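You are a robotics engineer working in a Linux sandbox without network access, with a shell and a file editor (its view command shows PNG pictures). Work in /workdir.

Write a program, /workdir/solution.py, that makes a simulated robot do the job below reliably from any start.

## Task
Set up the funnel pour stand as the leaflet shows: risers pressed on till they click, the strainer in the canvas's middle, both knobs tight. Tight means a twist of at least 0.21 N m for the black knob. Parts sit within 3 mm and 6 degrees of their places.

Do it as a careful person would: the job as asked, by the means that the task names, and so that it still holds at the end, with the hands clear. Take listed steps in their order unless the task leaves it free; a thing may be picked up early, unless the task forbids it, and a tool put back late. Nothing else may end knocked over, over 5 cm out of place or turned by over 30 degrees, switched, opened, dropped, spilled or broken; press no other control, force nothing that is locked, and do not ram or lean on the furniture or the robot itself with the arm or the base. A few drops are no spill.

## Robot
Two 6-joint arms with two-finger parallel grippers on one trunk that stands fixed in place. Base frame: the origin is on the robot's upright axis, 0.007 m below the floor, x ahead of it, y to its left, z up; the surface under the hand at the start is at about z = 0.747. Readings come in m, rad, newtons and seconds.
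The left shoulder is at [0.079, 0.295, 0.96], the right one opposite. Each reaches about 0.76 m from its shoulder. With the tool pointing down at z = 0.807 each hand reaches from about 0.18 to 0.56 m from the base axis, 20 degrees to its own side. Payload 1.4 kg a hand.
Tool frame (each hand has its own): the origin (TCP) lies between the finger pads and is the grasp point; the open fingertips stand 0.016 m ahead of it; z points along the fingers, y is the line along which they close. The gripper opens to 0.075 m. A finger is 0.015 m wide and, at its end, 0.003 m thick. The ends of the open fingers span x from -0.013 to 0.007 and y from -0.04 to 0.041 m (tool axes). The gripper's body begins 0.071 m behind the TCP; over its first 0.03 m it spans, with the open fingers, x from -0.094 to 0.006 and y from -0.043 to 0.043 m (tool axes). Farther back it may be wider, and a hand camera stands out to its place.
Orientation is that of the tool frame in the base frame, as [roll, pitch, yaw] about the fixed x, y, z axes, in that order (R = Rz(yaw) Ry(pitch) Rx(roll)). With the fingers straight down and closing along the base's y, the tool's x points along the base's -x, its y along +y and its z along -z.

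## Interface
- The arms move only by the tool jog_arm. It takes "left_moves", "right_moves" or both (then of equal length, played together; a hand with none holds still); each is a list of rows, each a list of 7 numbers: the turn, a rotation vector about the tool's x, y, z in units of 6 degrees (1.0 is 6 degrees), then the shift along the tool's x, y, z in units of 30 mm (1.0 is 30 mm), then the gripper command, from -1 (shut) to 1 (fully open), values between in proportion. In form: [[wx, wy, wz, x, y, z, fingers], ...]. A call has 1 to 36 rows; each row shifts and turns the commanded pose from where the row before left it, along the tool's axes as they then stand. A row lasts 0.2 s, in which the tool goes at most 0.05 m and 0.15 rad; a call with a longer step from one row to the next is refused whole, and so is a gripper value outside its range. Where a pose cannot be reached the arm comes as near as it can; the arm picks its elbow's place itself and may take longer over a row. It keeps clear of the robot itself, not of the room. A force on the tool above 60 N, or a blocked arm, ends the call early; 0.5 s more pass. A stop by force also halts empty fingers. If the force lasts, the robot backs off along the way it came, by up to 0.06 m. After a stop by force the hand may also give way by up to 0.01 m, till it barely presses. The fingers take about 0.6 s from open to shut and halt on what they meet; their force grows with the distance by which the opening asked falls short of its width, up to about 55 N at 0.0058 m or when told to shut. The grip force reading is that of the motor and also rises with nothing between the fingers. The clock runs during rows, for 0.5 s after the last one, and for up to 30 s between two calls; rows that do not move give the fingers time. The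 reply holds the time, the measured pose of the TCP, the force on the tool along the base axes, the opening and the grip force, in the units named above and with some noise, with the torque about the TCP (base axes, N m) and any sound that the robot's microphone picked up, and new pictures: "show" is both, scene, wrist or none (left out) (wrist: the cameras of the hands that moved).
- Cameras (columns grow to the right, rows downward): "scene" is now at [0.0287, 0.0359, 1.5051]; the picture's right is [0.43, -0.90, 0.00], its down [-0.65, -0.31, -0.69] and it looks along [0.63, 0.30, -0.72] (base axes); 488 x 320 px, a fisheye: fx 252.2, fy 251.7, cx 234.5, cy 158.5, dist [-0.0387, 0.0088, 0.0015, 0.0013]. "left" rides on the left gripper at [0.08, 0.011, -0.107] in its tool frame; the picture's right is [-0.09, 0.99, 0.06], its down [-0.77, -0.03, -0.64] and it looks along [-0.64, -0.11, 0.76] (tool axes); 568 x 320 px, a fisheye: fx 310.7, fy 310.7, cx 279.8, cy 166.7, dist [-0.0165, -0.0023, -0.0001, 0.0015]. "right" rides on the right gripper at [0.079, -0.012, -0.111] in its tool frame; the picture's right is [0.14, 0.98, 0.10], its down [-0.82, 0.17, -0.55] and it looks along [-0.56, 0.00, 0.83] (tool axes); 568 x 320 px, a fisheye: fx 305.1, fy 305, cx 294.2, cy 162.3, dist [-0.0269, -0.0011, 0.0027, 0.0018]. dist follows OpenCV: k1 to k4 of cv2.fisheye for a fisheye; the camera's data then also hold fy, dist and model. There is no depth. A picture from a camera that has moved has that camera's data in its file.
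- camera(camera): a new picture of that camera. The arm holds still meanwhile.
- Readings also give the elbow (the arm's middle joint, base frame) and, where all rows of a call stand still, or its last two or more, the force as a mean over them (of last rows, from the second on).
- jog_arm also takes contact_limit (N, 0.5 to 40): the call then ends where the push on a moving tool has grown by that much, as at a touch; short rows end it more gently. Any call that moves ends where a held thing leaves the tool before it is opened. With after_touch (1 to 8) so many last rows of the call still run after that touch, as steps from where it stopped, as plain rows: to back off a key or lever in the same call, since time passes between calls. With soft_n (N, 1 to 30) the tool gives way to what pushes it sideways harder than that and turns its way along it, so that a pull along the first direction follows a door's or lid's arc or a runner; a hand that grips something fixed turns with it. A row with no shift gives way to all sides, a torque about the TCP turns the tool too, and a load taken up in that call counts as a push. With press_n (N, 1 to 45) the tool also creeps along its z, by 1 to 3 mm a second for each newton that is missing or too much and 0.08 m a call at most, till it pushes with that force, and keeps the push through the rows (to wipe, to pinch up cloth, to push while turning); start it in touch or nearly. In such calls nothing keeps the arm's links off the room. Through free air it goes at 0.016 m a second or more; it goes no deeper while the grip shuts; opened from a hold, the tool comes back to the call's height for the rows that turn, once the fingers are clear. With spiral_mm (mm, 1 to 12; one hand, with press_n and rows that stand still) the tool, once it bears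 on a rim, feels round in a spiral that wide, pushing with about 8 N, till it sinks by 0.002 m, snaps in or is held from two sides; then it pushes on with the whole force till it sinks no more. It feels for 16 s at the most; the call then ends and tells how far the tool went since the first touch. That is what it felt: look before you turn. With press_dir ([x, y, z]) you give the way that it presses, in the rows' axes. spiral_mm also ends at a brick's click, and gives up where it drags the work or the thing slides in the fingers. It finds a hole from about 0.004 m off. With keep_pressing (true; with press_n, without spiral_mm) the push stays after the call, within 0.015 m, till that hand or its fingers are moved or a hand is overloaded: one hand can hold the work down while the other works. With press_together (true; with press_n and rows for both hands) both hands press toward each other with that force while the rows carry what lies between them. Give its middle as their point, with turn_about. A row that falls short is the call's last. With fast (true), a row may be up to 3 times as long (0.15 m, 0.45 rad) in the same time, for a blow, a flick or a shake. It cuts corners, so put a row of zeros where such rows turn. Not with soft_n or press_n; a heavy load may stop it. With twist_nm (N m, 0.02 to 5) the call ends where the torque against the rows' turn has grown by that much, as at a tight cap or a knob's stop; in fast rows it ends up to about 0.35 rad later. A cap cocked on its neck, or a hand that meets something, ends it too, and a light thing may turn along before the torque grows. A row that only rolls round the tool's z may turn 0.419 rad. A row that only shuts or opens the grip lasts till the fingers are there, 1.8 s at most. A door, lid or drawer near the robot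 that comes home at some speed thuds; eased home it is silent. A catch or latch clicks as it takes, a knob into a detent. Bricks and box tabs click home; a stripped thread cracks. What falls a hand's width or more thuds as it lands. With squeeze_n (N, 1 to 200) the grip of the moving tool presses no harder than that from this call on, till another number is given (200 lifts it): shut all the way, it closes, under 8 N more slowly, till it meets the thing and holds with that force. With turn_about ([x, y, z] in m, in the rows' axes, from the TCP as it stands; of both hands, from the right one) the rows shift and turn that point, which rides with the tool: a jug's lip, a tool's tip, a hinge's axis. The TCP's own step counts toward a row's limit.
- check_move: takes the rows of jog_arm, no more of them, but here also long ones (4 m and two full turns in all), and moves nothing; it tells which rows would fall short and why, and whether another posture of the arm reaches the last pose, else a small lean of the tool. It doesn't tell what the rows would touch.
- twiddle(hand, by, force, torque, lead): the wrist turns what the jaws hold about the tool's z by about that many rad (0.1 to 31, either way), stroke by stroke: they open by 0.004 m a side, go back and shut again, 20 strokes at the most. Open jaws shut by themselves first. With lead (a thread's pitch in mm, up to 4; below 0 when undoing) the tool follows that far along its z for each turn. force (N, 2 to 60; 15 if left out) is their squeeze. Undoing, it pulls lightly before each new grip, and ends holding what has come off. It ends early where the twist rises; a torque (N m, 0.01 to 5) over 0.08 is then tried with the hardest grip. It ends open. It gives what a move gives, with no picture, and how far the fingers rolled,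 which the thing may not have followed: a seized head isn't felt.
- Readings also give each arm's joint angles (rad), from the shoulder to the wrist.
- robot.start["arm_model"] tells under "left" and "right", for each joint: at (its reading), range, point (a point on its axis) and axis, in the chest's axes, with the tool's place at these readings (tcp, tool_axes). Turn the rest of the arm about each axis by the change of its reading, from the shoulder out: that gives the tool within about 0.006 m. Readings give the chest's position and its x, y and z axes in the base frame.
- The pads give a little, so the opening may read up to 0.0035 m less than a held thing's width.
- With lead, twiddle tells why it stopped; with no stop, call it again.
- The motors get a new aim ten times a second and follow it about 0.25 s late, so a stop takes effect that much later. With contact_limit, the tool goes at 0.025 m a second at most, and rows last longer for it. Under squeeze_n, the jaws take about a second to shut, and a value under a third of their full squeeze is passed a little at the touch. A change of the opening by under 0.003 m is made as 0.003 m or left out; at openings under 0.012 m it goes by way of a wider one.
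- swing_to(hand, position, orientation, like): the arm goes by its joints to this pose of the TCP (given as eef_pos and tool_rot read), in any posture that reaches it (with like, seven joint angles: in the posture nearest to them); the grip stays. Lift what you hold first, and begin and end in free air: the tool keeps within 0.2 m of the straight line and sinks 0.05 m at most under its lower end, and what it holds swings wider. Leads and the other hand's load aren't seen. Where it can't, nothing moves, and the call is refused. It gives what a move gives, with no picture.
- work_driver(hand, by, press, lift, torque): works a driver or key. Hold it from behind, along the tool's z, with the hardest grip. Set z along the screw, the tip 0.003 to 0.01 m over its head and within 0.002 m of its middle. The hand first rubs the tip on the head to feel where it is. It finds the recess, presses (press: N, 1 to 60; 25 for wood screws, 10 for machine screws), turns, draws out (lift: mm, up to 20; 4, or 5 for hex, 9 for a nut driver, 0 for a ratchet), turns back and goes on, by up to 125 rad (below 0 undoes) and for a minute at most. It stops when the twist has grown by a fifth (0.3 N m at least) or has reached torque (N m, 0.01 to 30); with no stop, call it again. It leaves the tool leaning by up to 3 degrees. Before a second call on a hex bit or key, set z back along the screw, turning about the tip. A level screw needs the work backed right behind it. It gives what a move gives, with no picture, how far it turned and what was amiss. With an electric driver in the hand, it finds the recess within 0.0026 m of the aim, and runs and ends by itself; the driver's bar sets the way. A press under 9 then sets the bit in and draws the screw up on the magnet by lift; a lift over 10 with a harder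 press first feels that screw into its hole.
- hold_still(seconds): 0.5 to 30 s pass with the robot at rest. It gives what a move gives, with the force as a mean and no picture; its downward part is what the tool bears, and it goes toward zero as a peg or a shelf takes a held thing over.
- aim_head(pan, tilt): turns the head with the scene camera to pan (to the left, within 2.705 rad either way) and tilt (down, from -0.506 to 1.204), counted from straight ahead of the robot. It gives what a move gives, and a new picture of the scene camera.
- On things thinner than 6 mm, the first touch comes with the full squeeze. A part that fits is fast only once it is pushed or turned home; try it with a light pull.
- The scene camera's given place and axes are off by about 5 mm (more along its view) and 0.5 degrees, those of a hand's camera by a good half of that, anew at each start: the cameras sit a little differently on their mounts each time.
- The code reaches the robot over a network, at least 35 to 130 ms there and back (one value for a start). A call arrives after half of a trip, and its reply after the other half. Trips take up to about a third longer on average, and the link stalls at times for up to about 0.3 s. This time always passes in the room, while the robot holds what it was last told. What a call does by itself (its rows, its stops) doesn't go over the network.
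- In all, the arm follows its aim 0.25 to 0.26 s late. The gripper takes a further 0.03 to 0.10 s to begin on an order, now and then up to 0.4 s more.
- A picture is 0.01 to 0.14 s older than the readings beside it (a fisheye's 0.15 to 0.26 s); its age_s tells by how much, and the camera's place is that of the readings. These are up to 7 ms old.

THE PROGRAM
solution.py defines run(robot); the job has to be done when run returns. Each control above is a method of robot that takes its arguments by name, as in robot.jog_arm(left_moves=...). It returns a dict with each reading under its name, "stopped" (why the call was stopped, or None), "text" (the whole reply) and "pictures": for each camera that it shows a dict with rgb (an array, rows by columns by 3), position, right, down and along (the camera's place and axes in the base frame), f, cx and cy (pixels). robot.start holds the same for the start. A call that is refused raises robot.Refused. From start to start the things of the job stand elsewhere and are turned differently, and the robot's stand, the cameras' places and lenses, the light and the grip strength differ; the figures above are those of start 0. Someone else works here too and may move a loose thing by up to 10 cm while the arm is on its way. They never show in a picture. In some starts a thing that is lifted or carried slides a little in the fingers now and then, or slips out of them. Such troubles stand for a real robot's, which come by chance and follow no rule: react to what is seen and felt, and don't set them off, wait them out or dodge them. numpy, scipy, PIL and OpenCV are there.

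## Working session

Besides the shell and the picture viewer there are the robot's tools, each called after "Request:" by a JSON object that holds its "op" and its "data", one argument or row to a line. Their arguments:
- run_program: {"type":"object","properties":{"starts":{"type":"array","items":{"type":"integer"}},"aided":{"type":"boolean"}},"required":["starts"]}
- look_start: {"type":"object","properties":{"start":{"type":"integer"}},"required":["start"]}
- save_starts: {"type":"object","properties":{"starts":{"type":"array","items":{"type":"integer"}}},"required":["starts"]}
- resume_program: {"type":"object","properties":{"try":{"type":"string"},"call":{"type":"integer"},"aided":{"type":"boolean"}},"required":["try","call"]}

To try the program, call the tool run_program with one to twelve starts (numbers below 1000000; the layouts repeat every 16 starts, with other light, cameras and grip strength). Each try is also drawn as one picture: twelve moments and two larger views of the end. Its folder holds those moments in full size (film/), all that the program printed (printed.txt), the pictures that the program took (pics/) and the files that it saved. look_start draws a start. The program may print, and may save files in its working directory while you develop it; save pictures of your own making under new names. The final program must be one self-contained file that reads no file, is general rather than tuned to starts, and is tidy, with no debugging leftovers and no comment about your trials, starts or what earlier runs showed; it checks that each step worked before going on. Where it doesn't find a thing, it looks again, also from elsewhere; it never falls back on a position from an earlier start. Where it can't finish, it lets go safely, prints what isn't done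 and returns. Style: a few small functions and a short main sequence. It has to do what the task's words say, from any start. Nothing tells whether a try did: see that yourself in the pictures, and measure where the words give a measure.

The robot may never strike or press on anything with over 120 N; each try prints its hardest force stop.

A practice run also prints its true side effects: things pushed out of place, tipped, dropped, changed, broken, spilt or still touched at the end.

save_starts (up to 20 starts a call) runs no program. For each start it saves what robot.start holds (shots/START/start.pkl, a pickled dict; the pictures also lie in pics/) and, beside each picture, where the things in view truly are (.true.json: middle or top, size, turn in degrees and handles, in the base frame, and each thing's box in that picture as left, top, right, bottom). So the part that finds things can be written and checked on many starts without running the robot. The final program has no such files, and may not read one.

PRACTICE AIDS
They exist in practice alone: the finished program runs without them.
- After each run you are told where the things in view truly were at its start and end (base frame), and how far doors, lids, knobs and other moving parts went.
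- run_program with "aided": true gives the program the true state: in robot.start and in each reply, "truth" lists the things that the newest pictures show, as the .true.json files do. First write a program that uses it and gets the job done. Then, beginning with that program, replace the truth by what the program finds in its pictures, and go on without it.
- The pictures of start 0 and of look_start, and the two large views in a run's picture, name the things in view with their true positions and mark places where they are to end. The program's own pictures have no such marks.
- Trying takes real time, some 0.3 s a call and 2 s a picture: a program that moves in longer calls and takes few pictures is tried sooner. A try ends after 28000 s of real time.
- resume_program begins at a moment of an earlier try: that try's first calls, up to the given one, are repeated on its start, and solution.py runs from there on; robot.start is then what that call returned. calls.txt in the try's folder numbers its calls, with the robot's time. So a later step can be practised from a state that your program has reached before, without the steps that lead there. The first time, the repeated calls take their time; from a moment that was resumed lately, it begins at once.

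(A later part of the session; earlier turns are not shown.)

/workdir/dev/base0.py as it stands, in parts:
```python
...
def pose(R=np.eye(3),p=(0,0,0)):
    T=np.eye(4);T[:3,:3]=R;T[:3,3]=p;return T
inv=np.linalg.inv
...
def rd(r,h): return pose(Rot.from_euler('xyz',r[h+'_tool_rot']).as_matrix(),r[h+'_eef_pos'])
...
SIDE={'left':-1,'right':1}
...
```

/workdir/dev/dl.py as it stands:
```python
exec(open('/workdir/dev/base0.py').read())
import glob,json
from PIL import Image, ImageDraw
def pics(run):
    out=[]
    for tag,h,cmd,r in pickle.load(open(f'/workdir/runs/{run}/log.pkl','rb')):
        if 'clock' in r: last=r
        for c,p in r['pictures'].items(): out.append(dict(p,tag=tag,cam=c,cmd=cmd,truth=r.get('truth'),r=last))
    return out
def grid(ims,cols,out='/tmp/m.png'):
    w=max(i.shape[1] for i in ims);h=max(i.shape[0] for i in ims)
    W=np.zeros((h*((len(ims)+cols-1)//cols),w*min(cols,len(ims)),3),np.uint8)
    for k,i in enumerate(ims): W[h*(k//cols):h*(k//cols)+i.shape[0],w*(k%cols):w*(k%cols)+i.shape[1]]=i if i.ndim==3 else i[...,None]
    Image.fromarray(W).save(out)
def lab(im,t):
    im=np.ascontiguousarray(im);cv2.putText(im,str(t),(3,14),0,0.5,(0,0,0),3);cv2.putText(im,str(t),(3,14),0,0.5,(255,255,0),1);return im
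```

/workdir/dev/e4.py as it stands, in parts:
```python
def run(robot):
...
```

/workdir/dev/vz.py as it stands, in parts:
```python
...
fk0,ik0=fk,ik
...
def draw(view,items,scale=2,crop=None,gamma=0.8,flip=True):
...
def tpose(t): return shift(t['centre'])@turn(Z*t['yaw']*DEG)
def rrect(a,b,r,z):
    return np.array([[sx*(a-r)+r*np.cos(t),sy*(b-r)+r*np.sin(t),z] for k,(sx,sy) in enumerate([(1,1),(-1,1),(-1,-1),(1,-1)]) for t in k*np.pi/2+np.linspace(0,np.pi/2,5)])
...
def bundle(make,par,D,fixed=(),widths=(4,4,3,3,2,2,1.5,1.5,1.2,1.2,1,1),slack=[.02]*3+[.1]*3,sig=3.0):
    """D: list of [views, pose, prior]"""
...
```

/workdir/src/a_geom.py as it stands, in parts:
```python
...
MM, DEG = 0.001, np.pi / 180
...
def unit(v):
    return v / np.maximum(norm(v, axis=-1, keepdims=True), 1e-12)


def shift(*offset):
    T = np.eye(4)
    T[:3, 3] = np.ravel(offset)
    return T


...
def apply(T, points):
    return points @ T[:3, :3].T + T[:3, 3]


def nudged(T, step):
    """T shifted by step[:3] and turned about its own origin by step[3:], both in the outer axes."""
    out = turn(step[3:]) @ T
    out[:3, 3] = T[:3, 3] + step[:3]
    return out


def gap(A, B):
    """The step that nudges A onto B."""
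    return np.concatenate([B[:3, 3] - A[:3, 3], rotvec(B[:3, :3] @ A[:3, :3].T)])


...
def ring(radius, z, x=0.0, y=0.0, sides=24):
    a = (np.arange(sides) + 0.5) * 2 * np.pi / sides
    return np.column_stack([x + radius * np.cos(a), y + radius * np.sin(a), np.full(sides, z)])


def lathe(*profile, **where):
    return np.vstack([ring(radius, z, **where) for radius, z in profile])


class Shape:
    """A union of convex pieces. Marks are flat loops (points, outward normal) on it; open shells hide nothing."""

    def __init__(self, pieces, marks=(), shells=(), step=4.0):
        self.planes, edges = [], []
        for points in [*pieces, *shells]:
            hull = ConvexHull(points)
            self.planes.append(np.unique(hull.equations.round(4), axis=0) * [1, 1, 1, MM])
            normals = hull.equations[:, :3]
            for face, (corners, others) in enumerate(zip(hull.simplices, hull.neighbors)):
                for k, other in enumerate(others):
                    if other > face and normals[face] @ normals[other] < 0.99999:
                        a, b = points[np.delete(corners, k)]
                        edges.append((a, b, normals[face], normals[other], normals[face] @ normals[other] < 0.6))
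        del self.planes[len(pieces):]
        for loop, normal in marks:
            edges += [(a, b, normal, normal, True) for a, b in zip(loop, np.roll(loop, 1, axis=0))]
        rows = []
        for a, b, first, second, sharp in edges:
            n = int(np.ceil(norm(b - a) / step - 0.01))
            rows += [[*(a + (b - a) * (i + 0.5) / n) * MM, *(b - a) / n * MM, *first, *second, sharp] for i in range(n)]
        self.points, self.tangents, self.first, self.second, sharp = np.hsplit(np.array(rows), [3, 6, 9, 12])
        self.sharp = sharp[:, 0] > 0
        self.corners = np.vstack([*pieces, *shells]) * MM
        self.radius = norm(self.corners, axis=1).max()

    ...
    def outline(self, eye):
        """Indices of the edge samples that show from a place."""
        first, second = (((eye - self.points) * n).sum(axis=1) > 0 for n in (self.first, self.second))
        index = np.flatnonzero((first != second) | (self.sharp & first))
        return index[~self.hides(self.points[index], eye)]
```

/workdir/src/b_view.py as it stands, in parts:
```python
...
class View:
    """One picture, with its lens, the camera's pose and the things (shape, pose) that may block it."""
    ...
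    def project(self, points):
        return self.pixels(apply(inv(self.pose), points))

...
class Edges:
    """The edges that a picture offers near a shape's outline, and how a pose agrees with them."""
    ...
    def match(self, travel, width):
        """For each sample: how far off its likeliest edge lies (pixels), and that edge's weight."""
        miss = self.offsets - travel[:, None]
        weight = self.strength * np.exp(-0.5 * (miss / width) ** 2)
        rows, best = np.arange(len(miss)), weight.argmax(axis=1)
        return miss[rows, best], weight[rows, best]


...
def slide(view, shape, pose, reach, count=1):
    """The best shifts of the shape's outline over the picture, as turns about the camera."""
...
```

View /tmp/m.png

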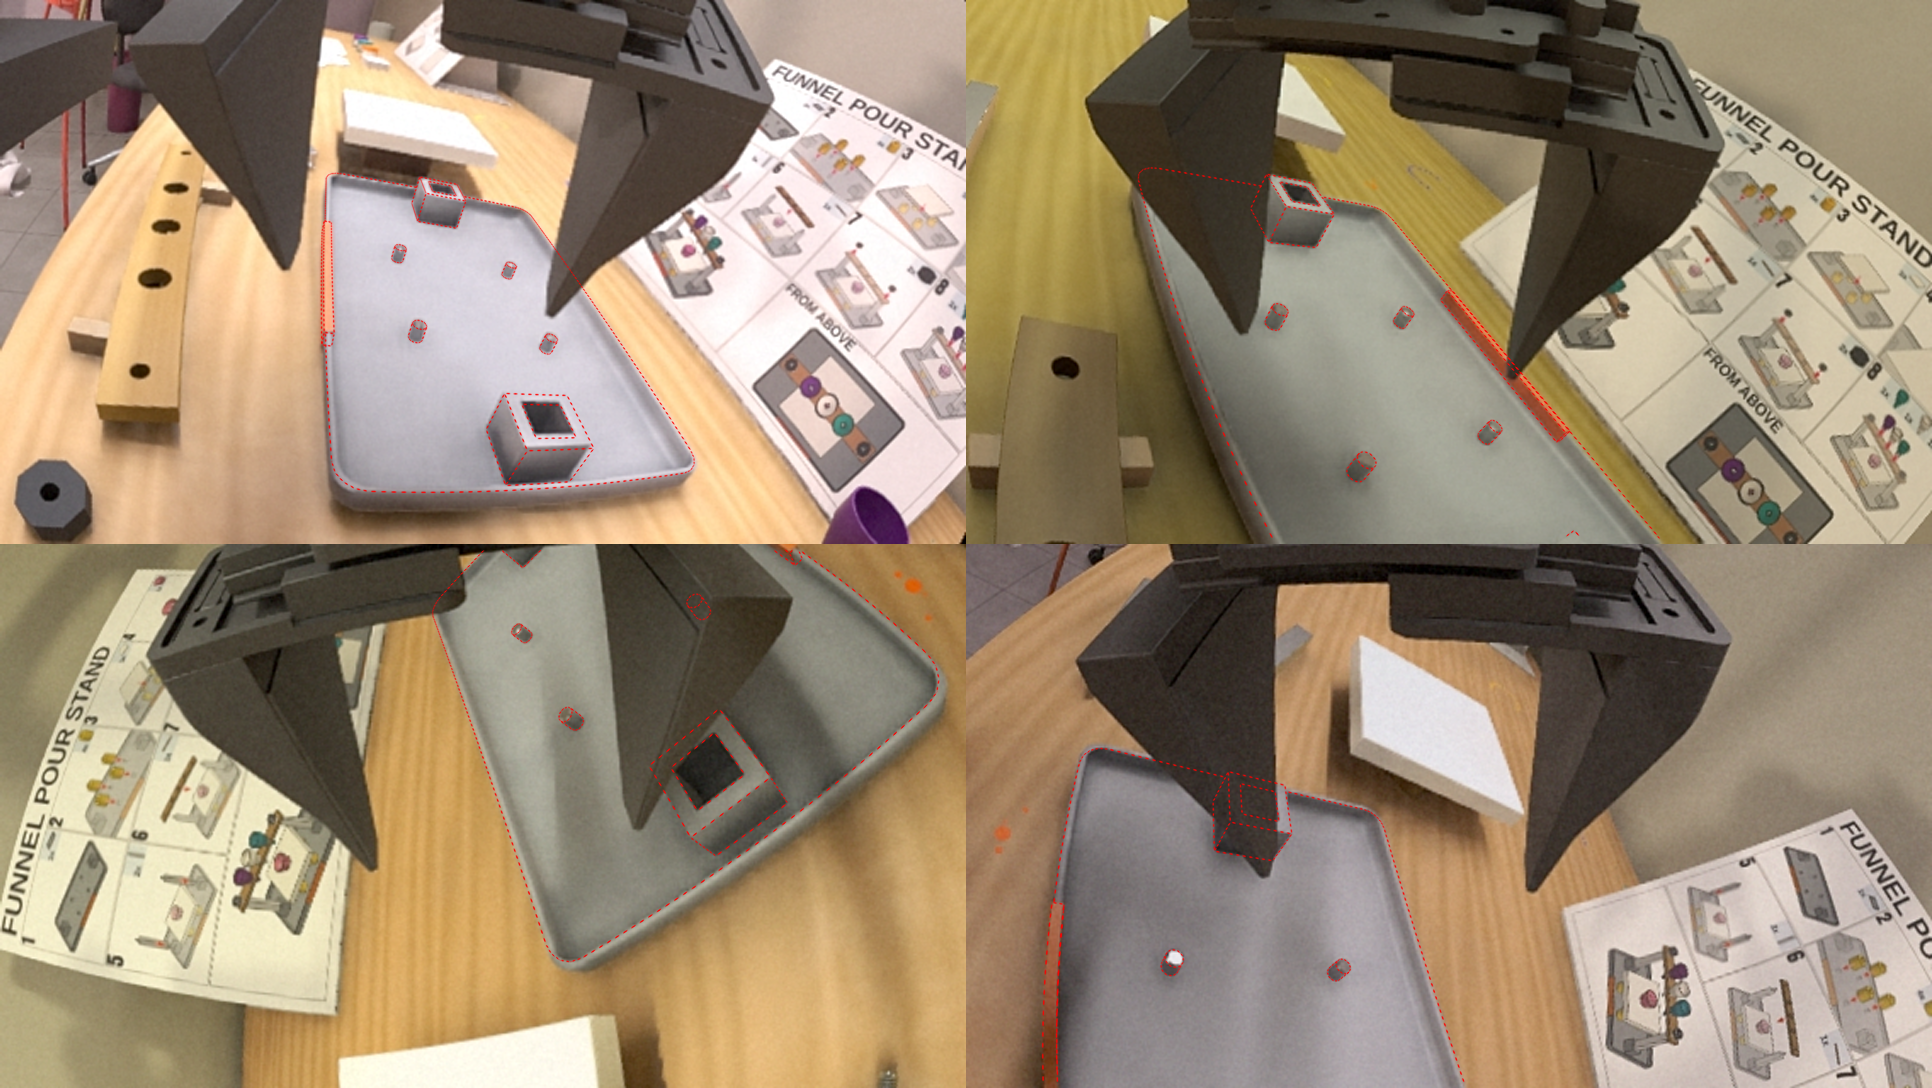

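View /tmp/m2.png

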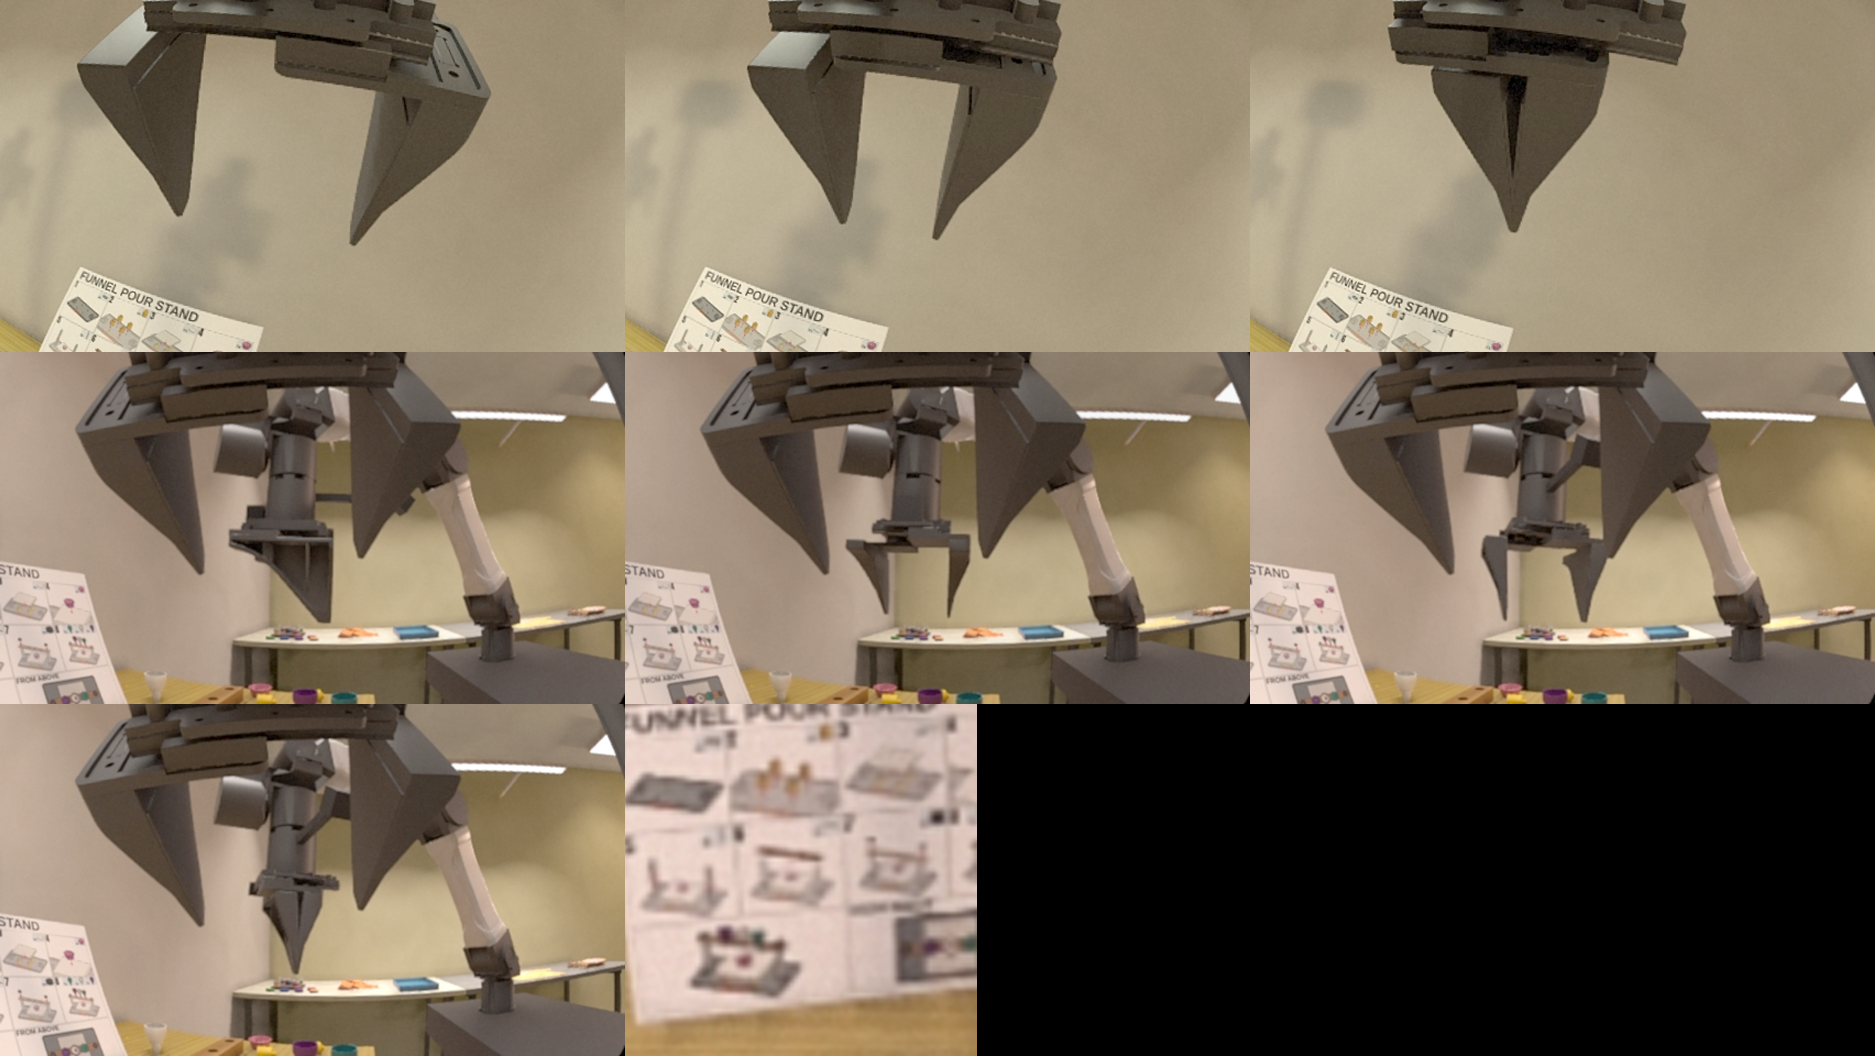

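```bash
cd /workdir; cat > dev/fitfinger.py <<'EOF'
exec(open('dev/vz.py').read())
def fingers(w,xf,xb,zt,t0,i0,i1,i2,t1,xb1,z2,o1,z1,o2,xf1):
    tip=np.array([(xf,i0,zt),(xb,i0,zt),(xf,t0,zt),(xb,t0,zt),(xf1,i1,-60),(xf1,t1,-60),(xb1,i2,-60)],float)
    root=np.array([(xf,2,z2),(xf-5,2,z2),(xf1,o1,z1),(xf1,o2,-65),(xf1,i1+.5,-65),(-30,i1+1,-65)],float)
    S=Shape([(p+[0,w/2,0])*[1,s,1] for p in(tip,root) for s in(1,-1)],step=2)
    S.sharp[:]=False
    k=S.points[:,2]<-0.0595;S.second[k]=S.first[k]
    return S
par=dict(xf=6.5,xb=-8,zt=16,t0=2.5,i0=0,i1=2.5,i2=2.5,t1=15,xb1=-70,z2=5,o1=21,z1=-55,o2=22,xf1=6.5)
def own(p,r):
    v=View(p);v.pose=inv(rd(r,p['cam']))@v.pose;v.w=r[p['cam']+'_gripper_width']*1000;return v
if __name__=='__main__':
    D=[]
    for i in range(16):
        r=pickle.load(open(f'shots/{i}/start.pkl','rb'))
        for h in SIDE: D.append([[own(dict(r['pictures'][h],cam=h),r)],np.eye(4),np.eye(4)])
    sl=[.003]*3+[.005]*3
    S=fingers(75,**par)
    for d in D: d[1]=fit(d[0],S,d[1],sl,widths=(12,8,5))[0]
    for k in range(2): par,sc=bundle(lambda **k:fingers(75,**k),par,D,['i0','zt','xf'],slack=sl,sig=1)
    G=np.array([gap(np.eye(4),d[1])/([MM]*3+[DEG]*3) for d in D]);print(G.mean(0),G.std(0))
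    ims=[]
    for run in('006_start2','006_start8'):
      P=pics(run)
      for k in (0,4):
        T=np.eye(4)
        for p in P[k:k+3]:
            v=own(p,p['r']);S=fingers(v.w,**par);F,s,_=fit([v],S,T,sl,np.eye(4),(8,4,2,1));print(v.w,round(s,2),gap(np.eye(4),F)/([MM]*3+[DEG]*3))
            if v.w>70:T=F
            if k and run[-1]=='2': ims.append(draw(v,[(S,T)],1.7,gamma=.6))
    P=pics('006_start2');v=View(P[8]);T=rd(P[8]['r'],'right');S=fingers(75,**par)
    B=Shape([box((-94,6),43,(-101,-71)),lathe((30,-100),(30,-195),x=-44,sides=12),box((70,100),15,(-130,-100))])
    d=slide(v,Shape([S.corners[:7]*1000,S.corners[7:14]*1000,lathe((30,-100),(30,-195),x=-44,sides=12)]),T,40)[0]
    v2=draw(v,[(S,d@T),(B,d@T)],2.6,(apply(d@T,np.array([-.03,0,-.1])),104),gamma=.6);ims.append(v2)
    grid(ims,2)
EOF
python3 dev/fitfinger.py
```

```text
0.535 {'xf': 6.5, 'xb': -5.72, 'zt': 16, 't0': -1.47, 'i0': 0, 'i1': 2.5, 'i2': 2.59, 't1': 25.99, 'xb1': -68.11, 'z2': 5.7, 'o1': 23.71, 'z1': -53.4, 'o2': 23.77, 'xf1': 8.8}
0.53 {'xf': 6.5, 'xb': -5.66, 'zt': 16, 't0': -1.49, 'i0': 0, 'i1': 2.5, 'i2': 2.73, 't1': 26.27, 'xb1': -68.68, 'z2': 5.83, 'o1': 23.91, 'z1': -53.29, 'o2': 23.87, 'xf1': 8.66}
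[-2.4565 -0.0012 -0.4943  0.0994 -0.1055 -0.0286] [2.7367 1.9183 2.5286 0.1554 0.0711 0.0865]
75.1 0.48 [-2.5452 -2.2588 -1.3    -0.0254  0.0181 -0.069 ]
38.1 0.43 [-0.3194 -2.3165 -5.3599 -0.0643 -0.094  -0.0118]
0.0 0.39 [-5.7412 -2.6484  3.2799 -0.0444 -0.1986 -0.1075]
75.1 0.47 [-0.7523  2.8883 -2.5312  0.191   0.1478 -0.0204]
38.1 0.43 [ 1.1946  2.5943 -6.1279  0.1734 -0.063   0.0359]
0.0 0.38 [-3.9001  3.5622  1.3572 -0.     -0.285  -0.0912]
75.0 0.48 [ 5.609  -0.6386 -7.6547 -0.0403  0.14    0.0409]
38.0 0.43 [  7.3186  -0.3303 -11.2233   0.1147  -0.0596   0.0853]
0.0 0.39 [ 1.2595 -0.6556 -1.7789  0.0018 -0.3969  0.2163]
75.0 0.51 [-0.3817  1.3626 -4.9224  0.0297  0.1036  0.0079]
38.0 0.48 [ 1.6483  1.2375 -8.4151  0.1409 -0.0774 -0.0154]
0.0 0.42 [-3.8103  1.6452 -0.1552  0.2966 -0.2824  0.152 ]
```

View /tmp/m.png

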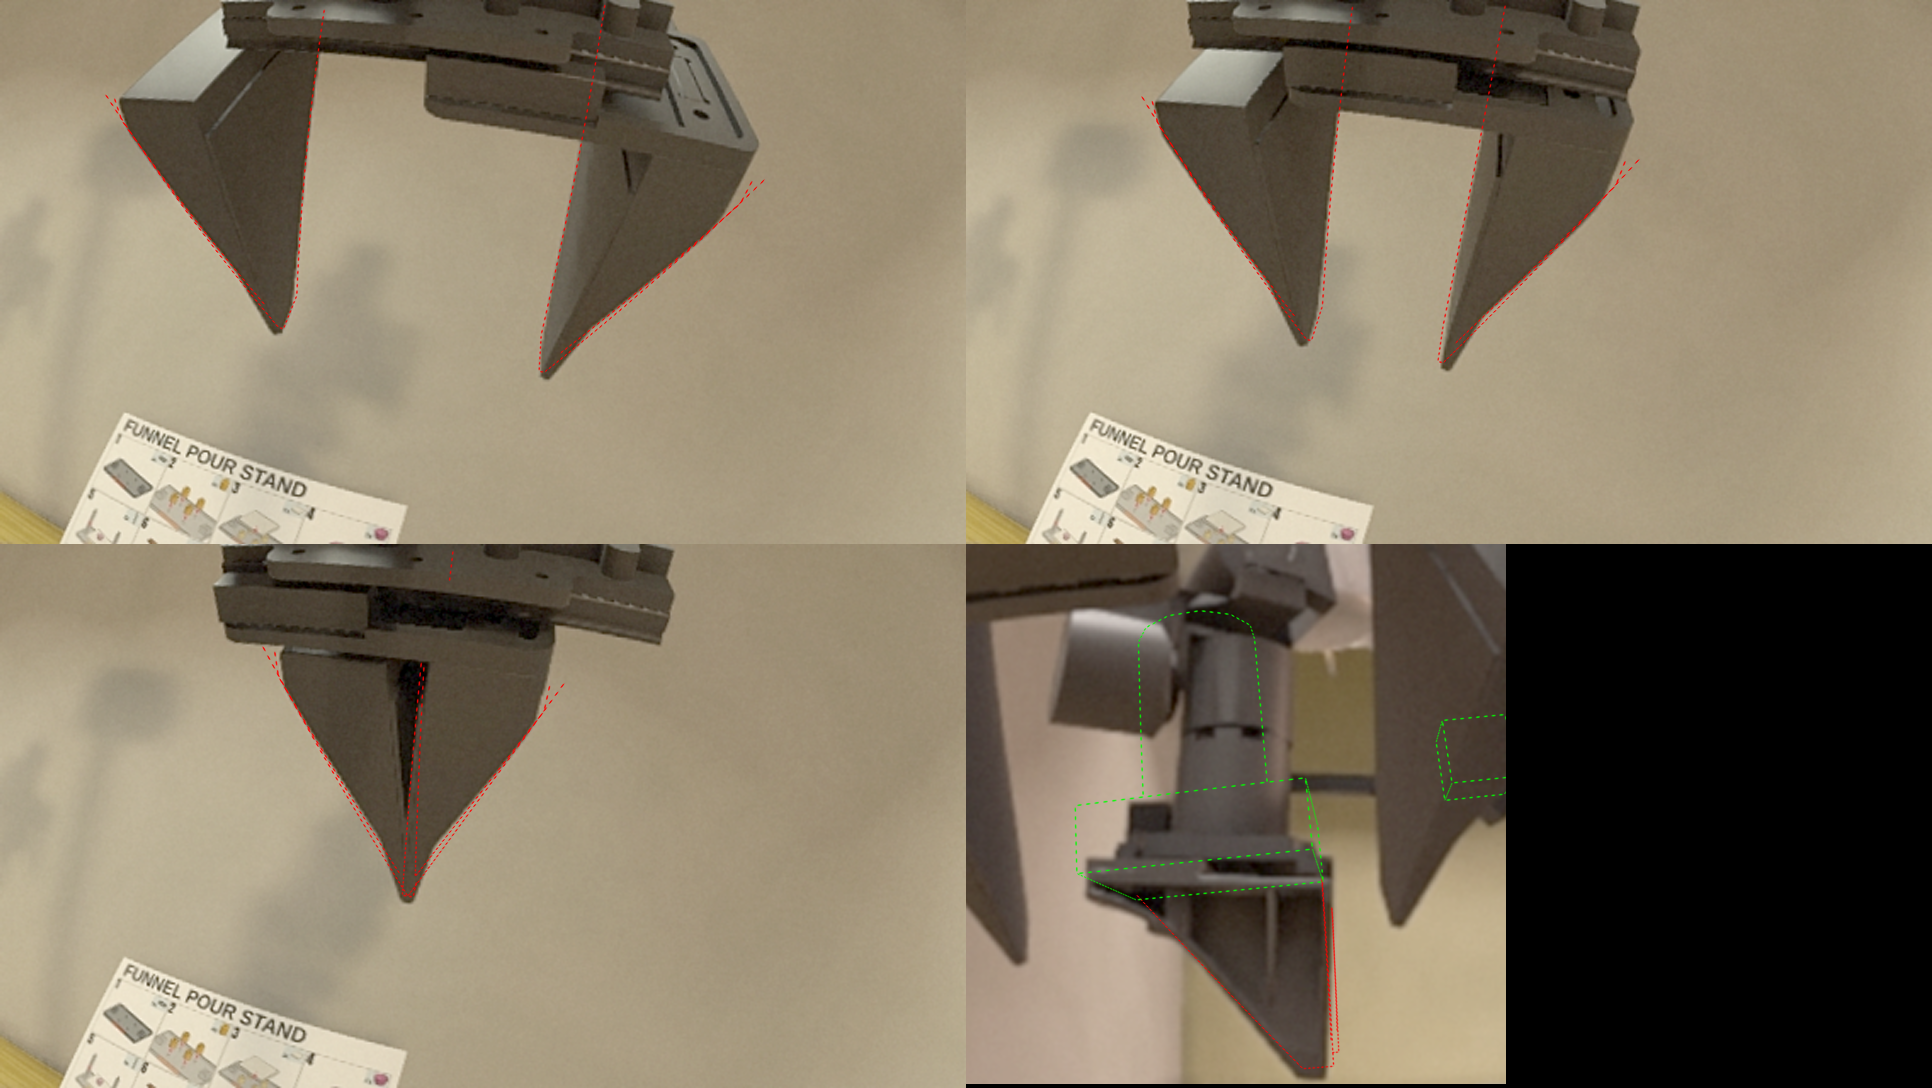

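```bash
cd /workdir; python3 - <<'EOF'
s=open('src/a_geom.py').read()
s=s.replace("Marks are flat loops (points, outward normal) on it","Marks are lines (points, outward normal) on it")
s=s.replace("""        for loop, normal in marks:
            edges += [(a, b, normal, normal, True) for a, b in zip(loop, np.roll(loop, 1, axis=0))]""","""        for line, normal in marks:
            edges += [(a, b, normal, normal, True) for a, b in zip(line, line[1:])]""")
s=s.replace('''def lathe(''','''def hole(radius, z, facing=Z, **where):
    rim = ring(radius, z, **where)
    return np.vstack([rim, rim[:1]]), facing


def lathe(''')
s=s.replace("np.vstack([*pieces, *shells]) * MM","np.vstack([*pieces, *shells, *(line for line, _ in marks)]) * MM")
open('src/a_geom.py','w').write(s)
EOF
cat > dev/fitfinger.py <<'EOF'
exec(open('dev/vz.py').read())
from scipy.optimize import least_squares
par=np.array([(6.5,23,-66),(6.5,22,-54),(6.5,5,-8),(6.5,2.2,16),(6.5,0,16),(-7,0,16),(-50,2,-38)],float)
def wire(w,par):
    return Shape([],[((par[:7 if w>10 else 5]+[0,w/2,0])*[1,s,1],X) for s in(1,-1)],step=2)
def own(p,r):
    v=View(p);v.pose=inv(rd(r,p['cam']))@v.pose;v.w=r[p['cam']+'_gripper_width']*1000;return v
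D=[]
for i in range(16):
    if i in(1,2,8):
        P=pics(f'006_start{i}')
        for k in(0,4):D.append([[own(p,p['r']) for p in P[k:k+3]],np.zeros(6)])
        continue
    r=pickle.load(open(f'shots/{i}/start.pkl','rb'))
    for h in SIDE: D.append([[own(dict(r['pictures'][h],cam=h),r)],np.zeros(6)])
sl=np.array([.0027]*3+[.004]*3)
NS=[6,20,12,4,6,20]
def pts(par,w):
    P=[];Tn=[]
    for s in(1,-1):
        q=(par+[0,w/2,0])*[1,s,1]*MM
        for k,n in enumerate(NS[:6 if w>10 else 4]):
            t=(np.arange(n)+.5)[:,None]/n;P.append(q[k]+(q[k+1]-q[k])*t);Tn.append(np.tile(q[k+1]-q[k],(n,1)))
    return np.vstack(P),np.vstack(Tn)
par0=par.copy()
for it,w in enumerate([10,10,8,8,6,6,4,4,4,3,3,3,2,2,2,2,1.5,1.5,1.5,1,1,1,1,1]):
    H=np.eye(21)/3**2;g=H@(par0-par).ravel();keep=[];sc=[]
    for d in D:
        A=np.zeros((27,27));A[:6,:6]=np.diag(1/sl**2);b=np.zeros(27);b[:6]=-d[1]/sl**2
        for v in d[0]:
            f=lambda x:v.project(apply(nudged(np.eye(4),d[1]+x[:6]),pts(par+x[6:].reshape(7,3),v.w)[0]))
            P,Tn=pts(par,v.w);uv=f(np.zeros(27));n=unit(v.project(apply(nudged(np.eye(4),d[1]),P+Tn*.01))-uv)@[[0,1],[-1,0]]
            ok=(uv[:,1]<316)*1.0
            v.outline=lambda s,T:(P,uv,n,ok)
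            e=Edges(v,None,None,int(2*w+2));del v.outline
            m,wt=e.match(np.zeros(len(uv)),w);sc.append(wt.mean())
            J=np.array([((f(x*1e-5)-uv)*n).sum(1)/1e-5 for x in np.eye(27)]);W=J*wt*ok/w**2*2;A+=W@J.T;b+=W@m
        K=A[6:,:6]@inv(A[:6,:6]);H+=A[6:,6:]-K@A[:6,6:];g+=b[6:]-K@b[:6];keep.append((A,b))
    x=np.linalg.solve(H,g)*(it>3);par+=x.reshape(7,3)
    for d,(A,b) in zip(D,keep): d[1]=d[1]+np.linalg.solve(A[:6,:6],b[:6]-A[:6,6:]@x)
print(np.mean(sc),np.min(sc),par.round(2).tolist())
G=np.array([d[1]/([MM]*3+[DEG]*3) for d in D]);print(G.mean(0),G.std(0))
ims=[]
for d in D:
    if len(d[0])==3:
        print([(gap(nudged(np.eye(4),d[1]),fit([v],wire(v.w,par),np.eye(4),sl,widths=(12,8,5,2.5,1.3))[0])[:3]/MM).round(1) for v in d[0]])
d=D[5]
grid([draw(v,[(wire(v.w,par),nudged(np.eye(4),d[1]))],1.7,gamma=.6) for v in d[0][:2]],2)
EOF
python3 dev/fitfinger.py
```

```text
0.6593102366664066 0.5628848657793706 [[5.4, 23.36, -65.74], [8.22, 22.29, -52.71], [7.59, 6.35, -12.88], [7.41, 1.81, 13.43], [5.46, 0.07, 16.86], [-7.14, -0.47, 13.31], [-50.32, 1.64, -37.59]]
[ 0.0293  0.011  -0.1882  0.104   0.     -0.0024] [2.7176 1.8907 2.5167 0.1664 0.1252 0.1718]
[array([-0.3,  0.2,  0.7]), array([ 0.9, -0.2, -1.1]), array([ 0.5,  0.1, -1. ])]
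[array([-0.3,  0.1,  0.5]), array([ 0.8, -0.1, -0.8]), array([ 0.9, -0.1, -1.6])]
[array([-0.1,  0.1,  0. ]), array([ 0.8, -0.1, -1. ]), array([ 1.1,  0.1, -1.8])]
[array([-0.3,  0.2,  0.5]), array([ 0.7, -0. , -0.6]), array([ 0.9, -0.3, -2. ])]
[array([-0.2, -0.3,  0.4]), array([ 0.5, -0.1, -0.5]), array([-0.4,  0.2,  0.3])]
[array([-0.3, -0. ,  0.4]), array([ 0.6, -0.1, -0.4]), array([ 0.3,  0.1, -0.8])]
```

View /tmp/m.png

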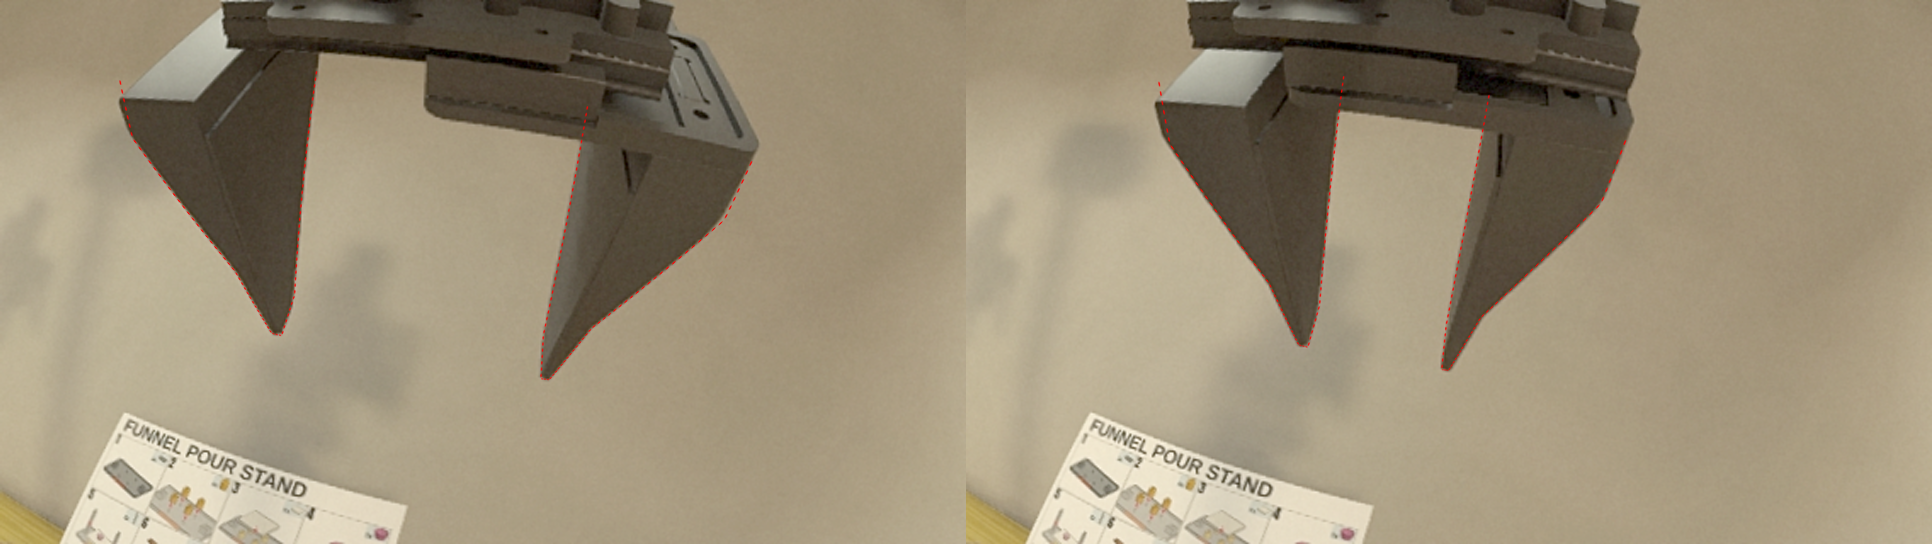

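```bash
cd /workdir; cat > src/c_models.py <<'EOF'
# ---------------------------------------------------------------- the hand's shape

FINGER_OUTLINE = np.array([(6.0, 23.1, -63), (8.2, 22.3, -52.7), (7.6, 6.35, -12.9), (7.4, 1.8, 13.4),
                           (5.5, 0.05, 16.85), (-7.15, -0.45, 13.3), (-41.7, 1.2, -27.4)])
FINGER_TIP = np.array([(7, 0, 16), (7, 2, 16), (-7, 0, 15), (-7, 2, 15), (7, 2, -65), (7, 14, -65), (-74, 2, -65)])
FINGER_ROOT = np.array([(7.5, 1, -12), (7.5, 6, -12), (8, 23, -53), (8, 23, -70), (8, 3, -70), (-40, 3, -70)])
FINGERS = {side: Shape([piece * [1, side, 1] for piece in (FINGER_TIP, FINGER_ROOT)]) for side in (1, -1)}
SLIDE = Shape([box((-94, -18), 58, (-90, -60)), box((-20, 8), (-60, 0), (-80, -61))])


def hand_blockers(tool, width):
    return [(SLIDE, tool)] + [(FINGERS[side], tool @ shift(side * width / 2 * Y)) for side in FINGERS]


def finger_outline(width):
    return Shape([], [((FINGER_OUTLINE + width / MM / 2 * Y) * [1, side, 1], X) for side in (1, -1)], step=2)


EOF
cat >> dev/vz.py <<'EOF'
def load(run,tags=None):
    """views with finger-calibrated camera; v.tool = reading"""
    P=pics(run);out=[]
    for h in SIDE:
        Q=[p for p in P if p['cam']==h]
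        if not Q: continue
        V=[View(p) for p in Q]
        M=[inv(rd(p['r'],h))@v.pose for p,v in zip(Q,V)];given=nudged(M[0],np.median([gap(M[0],m) for m in M],axis=0))
        W=[View(p) for p in Q[:6]]
        for v in W:v.pose=given
        F=fit(W,finger_outline(.075),np.eye(4),[.003]*3+[.004]*3,widths=(12,8,5,2.5,1.3))[0];mount=inv(F)@given
        for p,v in zip(Q,V):
            v.tool=v.pose@inv(given);v.mount=mount;v.pose=v.tool@mount;v.h=h;v.tag=p['tag'];v.truth=p['truth'];v.r=p['r'];v.cmd=p['cmd']
            v.blockers=hand_blockers(v.tool,p['r'][h+'_gripper_width'])
            if tags is None or p['tag'] in tags: out.append(v)
    return out,P[0]['truth']
EOF
cat > dev/fitpan.py <<'EOF'
exec(open('dev/vz.py').read())
def pan(sx,so,si,px,pr,ph,rh,fl,sw,s0,s1,sh,ra,rb,rc,br,sb,ins,zb):
    return Shape([box((s*sx-so,s*sx+so),so,(fl,34)) for s in(-1,1)]+[lathe((pr,fl),(pr,ph),x=a*px,y=b*px,sides=12) for a in(-1,1) for b in(-1,1)]+[box(sw,(-s0,-s1),(sb,sh))],
      [hole(si*2**.5,34,x=s*sx,sides=4) for s in(-1,1)],[np.vstack([rrect(ra-br+br*np.cos(t),rb-br+br*np.cos(t),rc-br+br*np.cos(t),rh+br*np.sin(t)) for t in np.linspace(0,np.pi/2,3)]+[rrect(ra-ins,rb-ins,rc-ins,zb),rrect(ra-ins-2,rb-ins-2,rc-ins-2,zb-2)])])
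par={'sx': 125, 'so': 16.97, 'si': 10.28, 'px': 42,  'pr': 4.07, 'ph': 18.2, 'rh': 16, 'fl': 8.55, 'sw': 59.76, 's0': 95.37, 's1': 90.26, 'sh': 19.87, 'ra': 155, 'rb': 95, 'rc': 14, 'br': 2, 'sb': 11.54,'ins':2,'zb':2}
D=[]
S=pan(**par)
for run in (0,2,7,8):
    V,tr=load(f'005_start{run}');t=[t for t in tr if t['name']=='drip pan'][0];T=tpose(t)@shift(0,0,-.017)
    for v in V:
        if v.outline(S,T)[3].sum()<500:continue
        F,s,_=max([fit([v],S,d@T,[.02]*3+[.1]*3,widths=(8,5,2.5,1.3)) for d in slide(v,S,T,40,3)],key=lambda c:c[1]);v.run=run;v.T=T
        if s>0.4 and v.outline(S,F)[3].sum()>700: D.append([[v],F])
print(len(D))
for k in range(2): par,sc=bundle(pan,par,D,['sx'])
S=pan(**par)
out=[]
for d,s in zip(D,sc):
    v=d[0][0];F,s,I=fit([v],S,d[1],[.02]*3+[.1]*3)
    true=v.T@inv(F)@v.tool;q=ik0(v.h,v.tool);qt=ik0(v.h,true)
    out.append(dict(run=v.run,h=v.h,q=q,qc=ik0(v.h,v.cmd),rel=inv(v.tool)@F,F=F,I=I,T=v.T,s=s,tag=v.tag))
    if qt is not None and v.run in(0,8) and v.tag=='pan': print(v.run,v.h[0],round(s,2),q.round(2),((qt-q)*1000).round(),((out[-1]['qc']-q)*1000).round())
pickle.dump(out,open('dev/armdata.pkl','wb'))
grid([draw(d[0][0],[(S,d[1])],1.7) for d in [d for d in D if d[0][0].tag=='pan'][11::14][:2]],2)
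EOF
time python3 dev/fitpan.py
```

```text
102
0.528 {'sx': 125, 'so': 16.9, 'si': 10.23, 'px': 41.92, 'pr': 4.11, 'ph': 17.94, 'rh': 17.64, 'fl': 8.44, 'sw': 59.88, 's0': 95.34, 's1': 90.17, 'sh': 19.76, 'ra': 154.06, 'rb': 94.91, 'rc': 11.53, 'br': 2.13, 'sb': 11.45, 'ins': 7.43, 'zb': -8.19}
0.529 {'sx': 125, 'so': 16.9, 'si': 10.23, 'px': 41.92, 'pr': 4.11, 'ph': 17.96, 'rh': 18.03, 'fl': 8.43, 'sw': 59.9, 's0': 95.35, 's1': 90.19, 'sh': 19.73, 'ra': 154.15, 'rb': 94.79, 'rc': 12.2, 'br': 1.55, 'sb': 11.41, 'ins': 7.7, 'zb': -8.61}
0 l 0.54 [0.07 0.17 2.18 0.13 1.76 1.36] [ -2. -25.   4.  27. -15.  64.] [  1.  16.  16. -19.  16.  10.]
0 l 0.59 [ 0.41  0.75  1.35  1.03  1.7  -0.31] [-17.  -1.  -6.  13.  -3.  77.] [  5.  12.  13. -14.  -9. -14.]
0 l 0.61 [0.27 0.5  1.74 0.41 1.58 0.48] [ -2.   1. -10.  23.  13.  87.] [ -6.  13.  17. -20. -12.  10.]
0 l 0.58 [-0.06  0.48  1.44  1.01  1.6   0.47] [  5.  20. -67.  74.  17. 106.] [  3.  18. -12.   4.  13.  -8.]
0 l 0.64 [ 0.3   0.37  1.89  0.28  1.37 -0.37] [-24.   8. -24.  40. -15.  70.] [  6.  15.  13. -23. -11. -11.]
0 l 0.58 [0.03 0.33 1.77 0.97 1.82 1.23] [-11.   4. -21.  28. -13.  67.] [ -4. -26. -16.  11.  17.  12.]
0 l 0.5 [0.3  0.39 1.9  0.35 1.3  1.09] [  2.  17. -70. 101.  32.  94.] [  7.  11.  21. -21. -14.  -7.]
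0 l 0.59 [ 0.45  0.54  1.66  0.57  1.41 -0.48] [-17.   7. -26.  42.  -2.  80.] [  7.  16.  14. -20.  15. -11.]
0 r 0.5 [0.93 1.06 0.78 0.87 1.72 0.56] [ -8. -17.  50. -28. -25. -44.] [ -4.   6.   9. -10.  13.  12.]
0 r 0.43 [ 0.89  0.71  1.22  0.84  1.62 -0.86] [  2.  -4. -18.  51.  -7. -34.] [ -6. -31.   6.  -6. -11.  -8.]
0 r 0.5 [0.89 1.15 0.71 0.76 1.55 1.28] [ -9. -16.  42. -12. -21. -37.] [  2. -12.   8. -14. -10.  15.]
0 r 0.57 [ 0.97  0.83  1.13  0.6   1.72 -0.64] [ -9. -11.  47. -32. -22. -36.] [  7. -37.  18. -17.  13.  -9.]
0 r 0.56 [0.76 0.46 1.84 0.12 1.73 0.9 ] [-10. -10.  23. -15. -30. -47.] [ -3.  17.  15. -13.  -2.   9.]
0 r 0.51 [0.79 0.94 1.15 0.4  1.21 1.14] [-17. -12.  36. -15. -25. -46.] [  5.  26.  -2. -10. -16.  10.]
0 r 0.53 [ 0.78  0.63  1.46  0.54  1.49 -0.46] [-13.  -8.  12.  10. -29. -39.] [ -0.  -7.  10. -10.  10. -13.]
0 r 0.48 [0.84 1.02 0.72 1.09 1.78 0.78] [-14. -40. 100. -71. -23. -49.] [ 6. -4.  5. -6. 10. 11.]
0 r 0.54 [ 0.7   0.69  1.34  0.58  1.26 -0.05] [ -8.  -5.  15.   4. -23. -36.] [ -5. -32.   8.  -9. -18. -11.]
8 l 0.57 [0.62 0.66 1.45 0.36 1.77 1.36] [ 10.  23. -54.  75.  31.  42.] [  0.  21.  16. -15.  16.  15.]
8 l 0.58 [0.66 0.91 0.77 1.33 1.82 1.25] [   8.  112. -228.  165.   29.   67.] [  8.  33. -32.  26.  15. -15.]
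8 l 0.53 [ 0.66  0.86  1.08  0.99  1.69 -1.25] [  1.  14. -14.  18.  27.  46.] [  7. -30.  24. -20. -11. -14.]
8 l 0.61 [ 0.63  0.71  1.34  0.49  1.29 -0.69] [  8.  -0.  21. -11.  32.  41.] [ -8. -34.  26. -25. -14.  15.]
8 l 0.45 [ 0.67  0.92  1.25  0.43  1.99 -1.1 ] [-7. -7. 26. -5. 26. 29.] [  7.  17.   4. -11.  18.  -8.]
8 l 0.54 [0.52 0.48 1.61 0.53 1.53 0.67] [  2.  14. -14.  24.  22.  32.] [ -9. -31.  19. -19. -18.  15.]
8 l 0.48 [ 0.58  0.98  0.88  0.94  1.54 -1.13] [ -7.  45. -99.  91.  16.  37.] [  6.  13.   9. -16.  10. -15.]
8 l 0.52 [ 0.63  0.66  1.59  0.32  1.54 -0.89] [-3.  4. -4. 19. 22. 36.] [  5.  13.  13. -17.  -2.  17.]
8 l 0.54 [ 0.56  1.08  0.47  1.42  1.43 -0.98] [ 18. -84. 163. -91.  54.  56.] [ -2.   9.  -1.   7. -18. -15.]
8 r 0.62 [ 0.52  0.52  1.58  0.79  1.54 -0.97] [-24.  48. -77.  95. -21. -51.] [ -2.  17.  14. -19. -11. -13.]
8 r 0.62 [ 0.53  0.64  1.39  0.51  1.55 -1.22] [-15.  -2.  18.  12.  -6. -44.] [  7.  26. -22. -22.   7. -11.]
8 r 0.61 [0.28 0.77 1.11 0.94 1.32 1.21] [ -9.  -5.  16.  14. -10. -40.] [ -7.  28. -22.  17. -15.  15.]
8 r 0.57 [0.23 0.4  1.81 0.42 1.6  0.25] [-11.  32. -35.  47. -23. -38.] [-10.  12.  16. -20.  11. -13.]
8 r 0.59 [ 0.73  0.86  1.2   0.63  1.73 -0.8 ] [-32.  14. -11.  39. -48. -56.] [ -1.  19.   5. -17.  10. -12.]
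8 r 0.61 [0.4  0.52 1.71 0.26 1.81 0.09] [-20.  40. -58.  72. -36. -49.] [ -3.  20.  12. -19.  16.  12.]
8 r 0.53 [ 0.32  0.18  1.99  0.43  1.58 -0.7 ] [-16.  41. -46.  60. -22. -43.] [ -7. -27.  15.  17. -11.  -9.]
8 r 0.58 [0.04 0.45 1.62 0.59 1.45 0.23] [ -7.  48. -68.  75. -19. -34.] [ -4.  22. -11.   1. -13.  13.]
8 r 0.59 [0.05 0.51 1.62 0.86 1.2  0.92] [-19.  56. -81.  85. -22. -46.] [  8.  25.  11. -17. -16.  12.]
real	0m44.461s
user	0m43.680s
sys	0m0.911s
```

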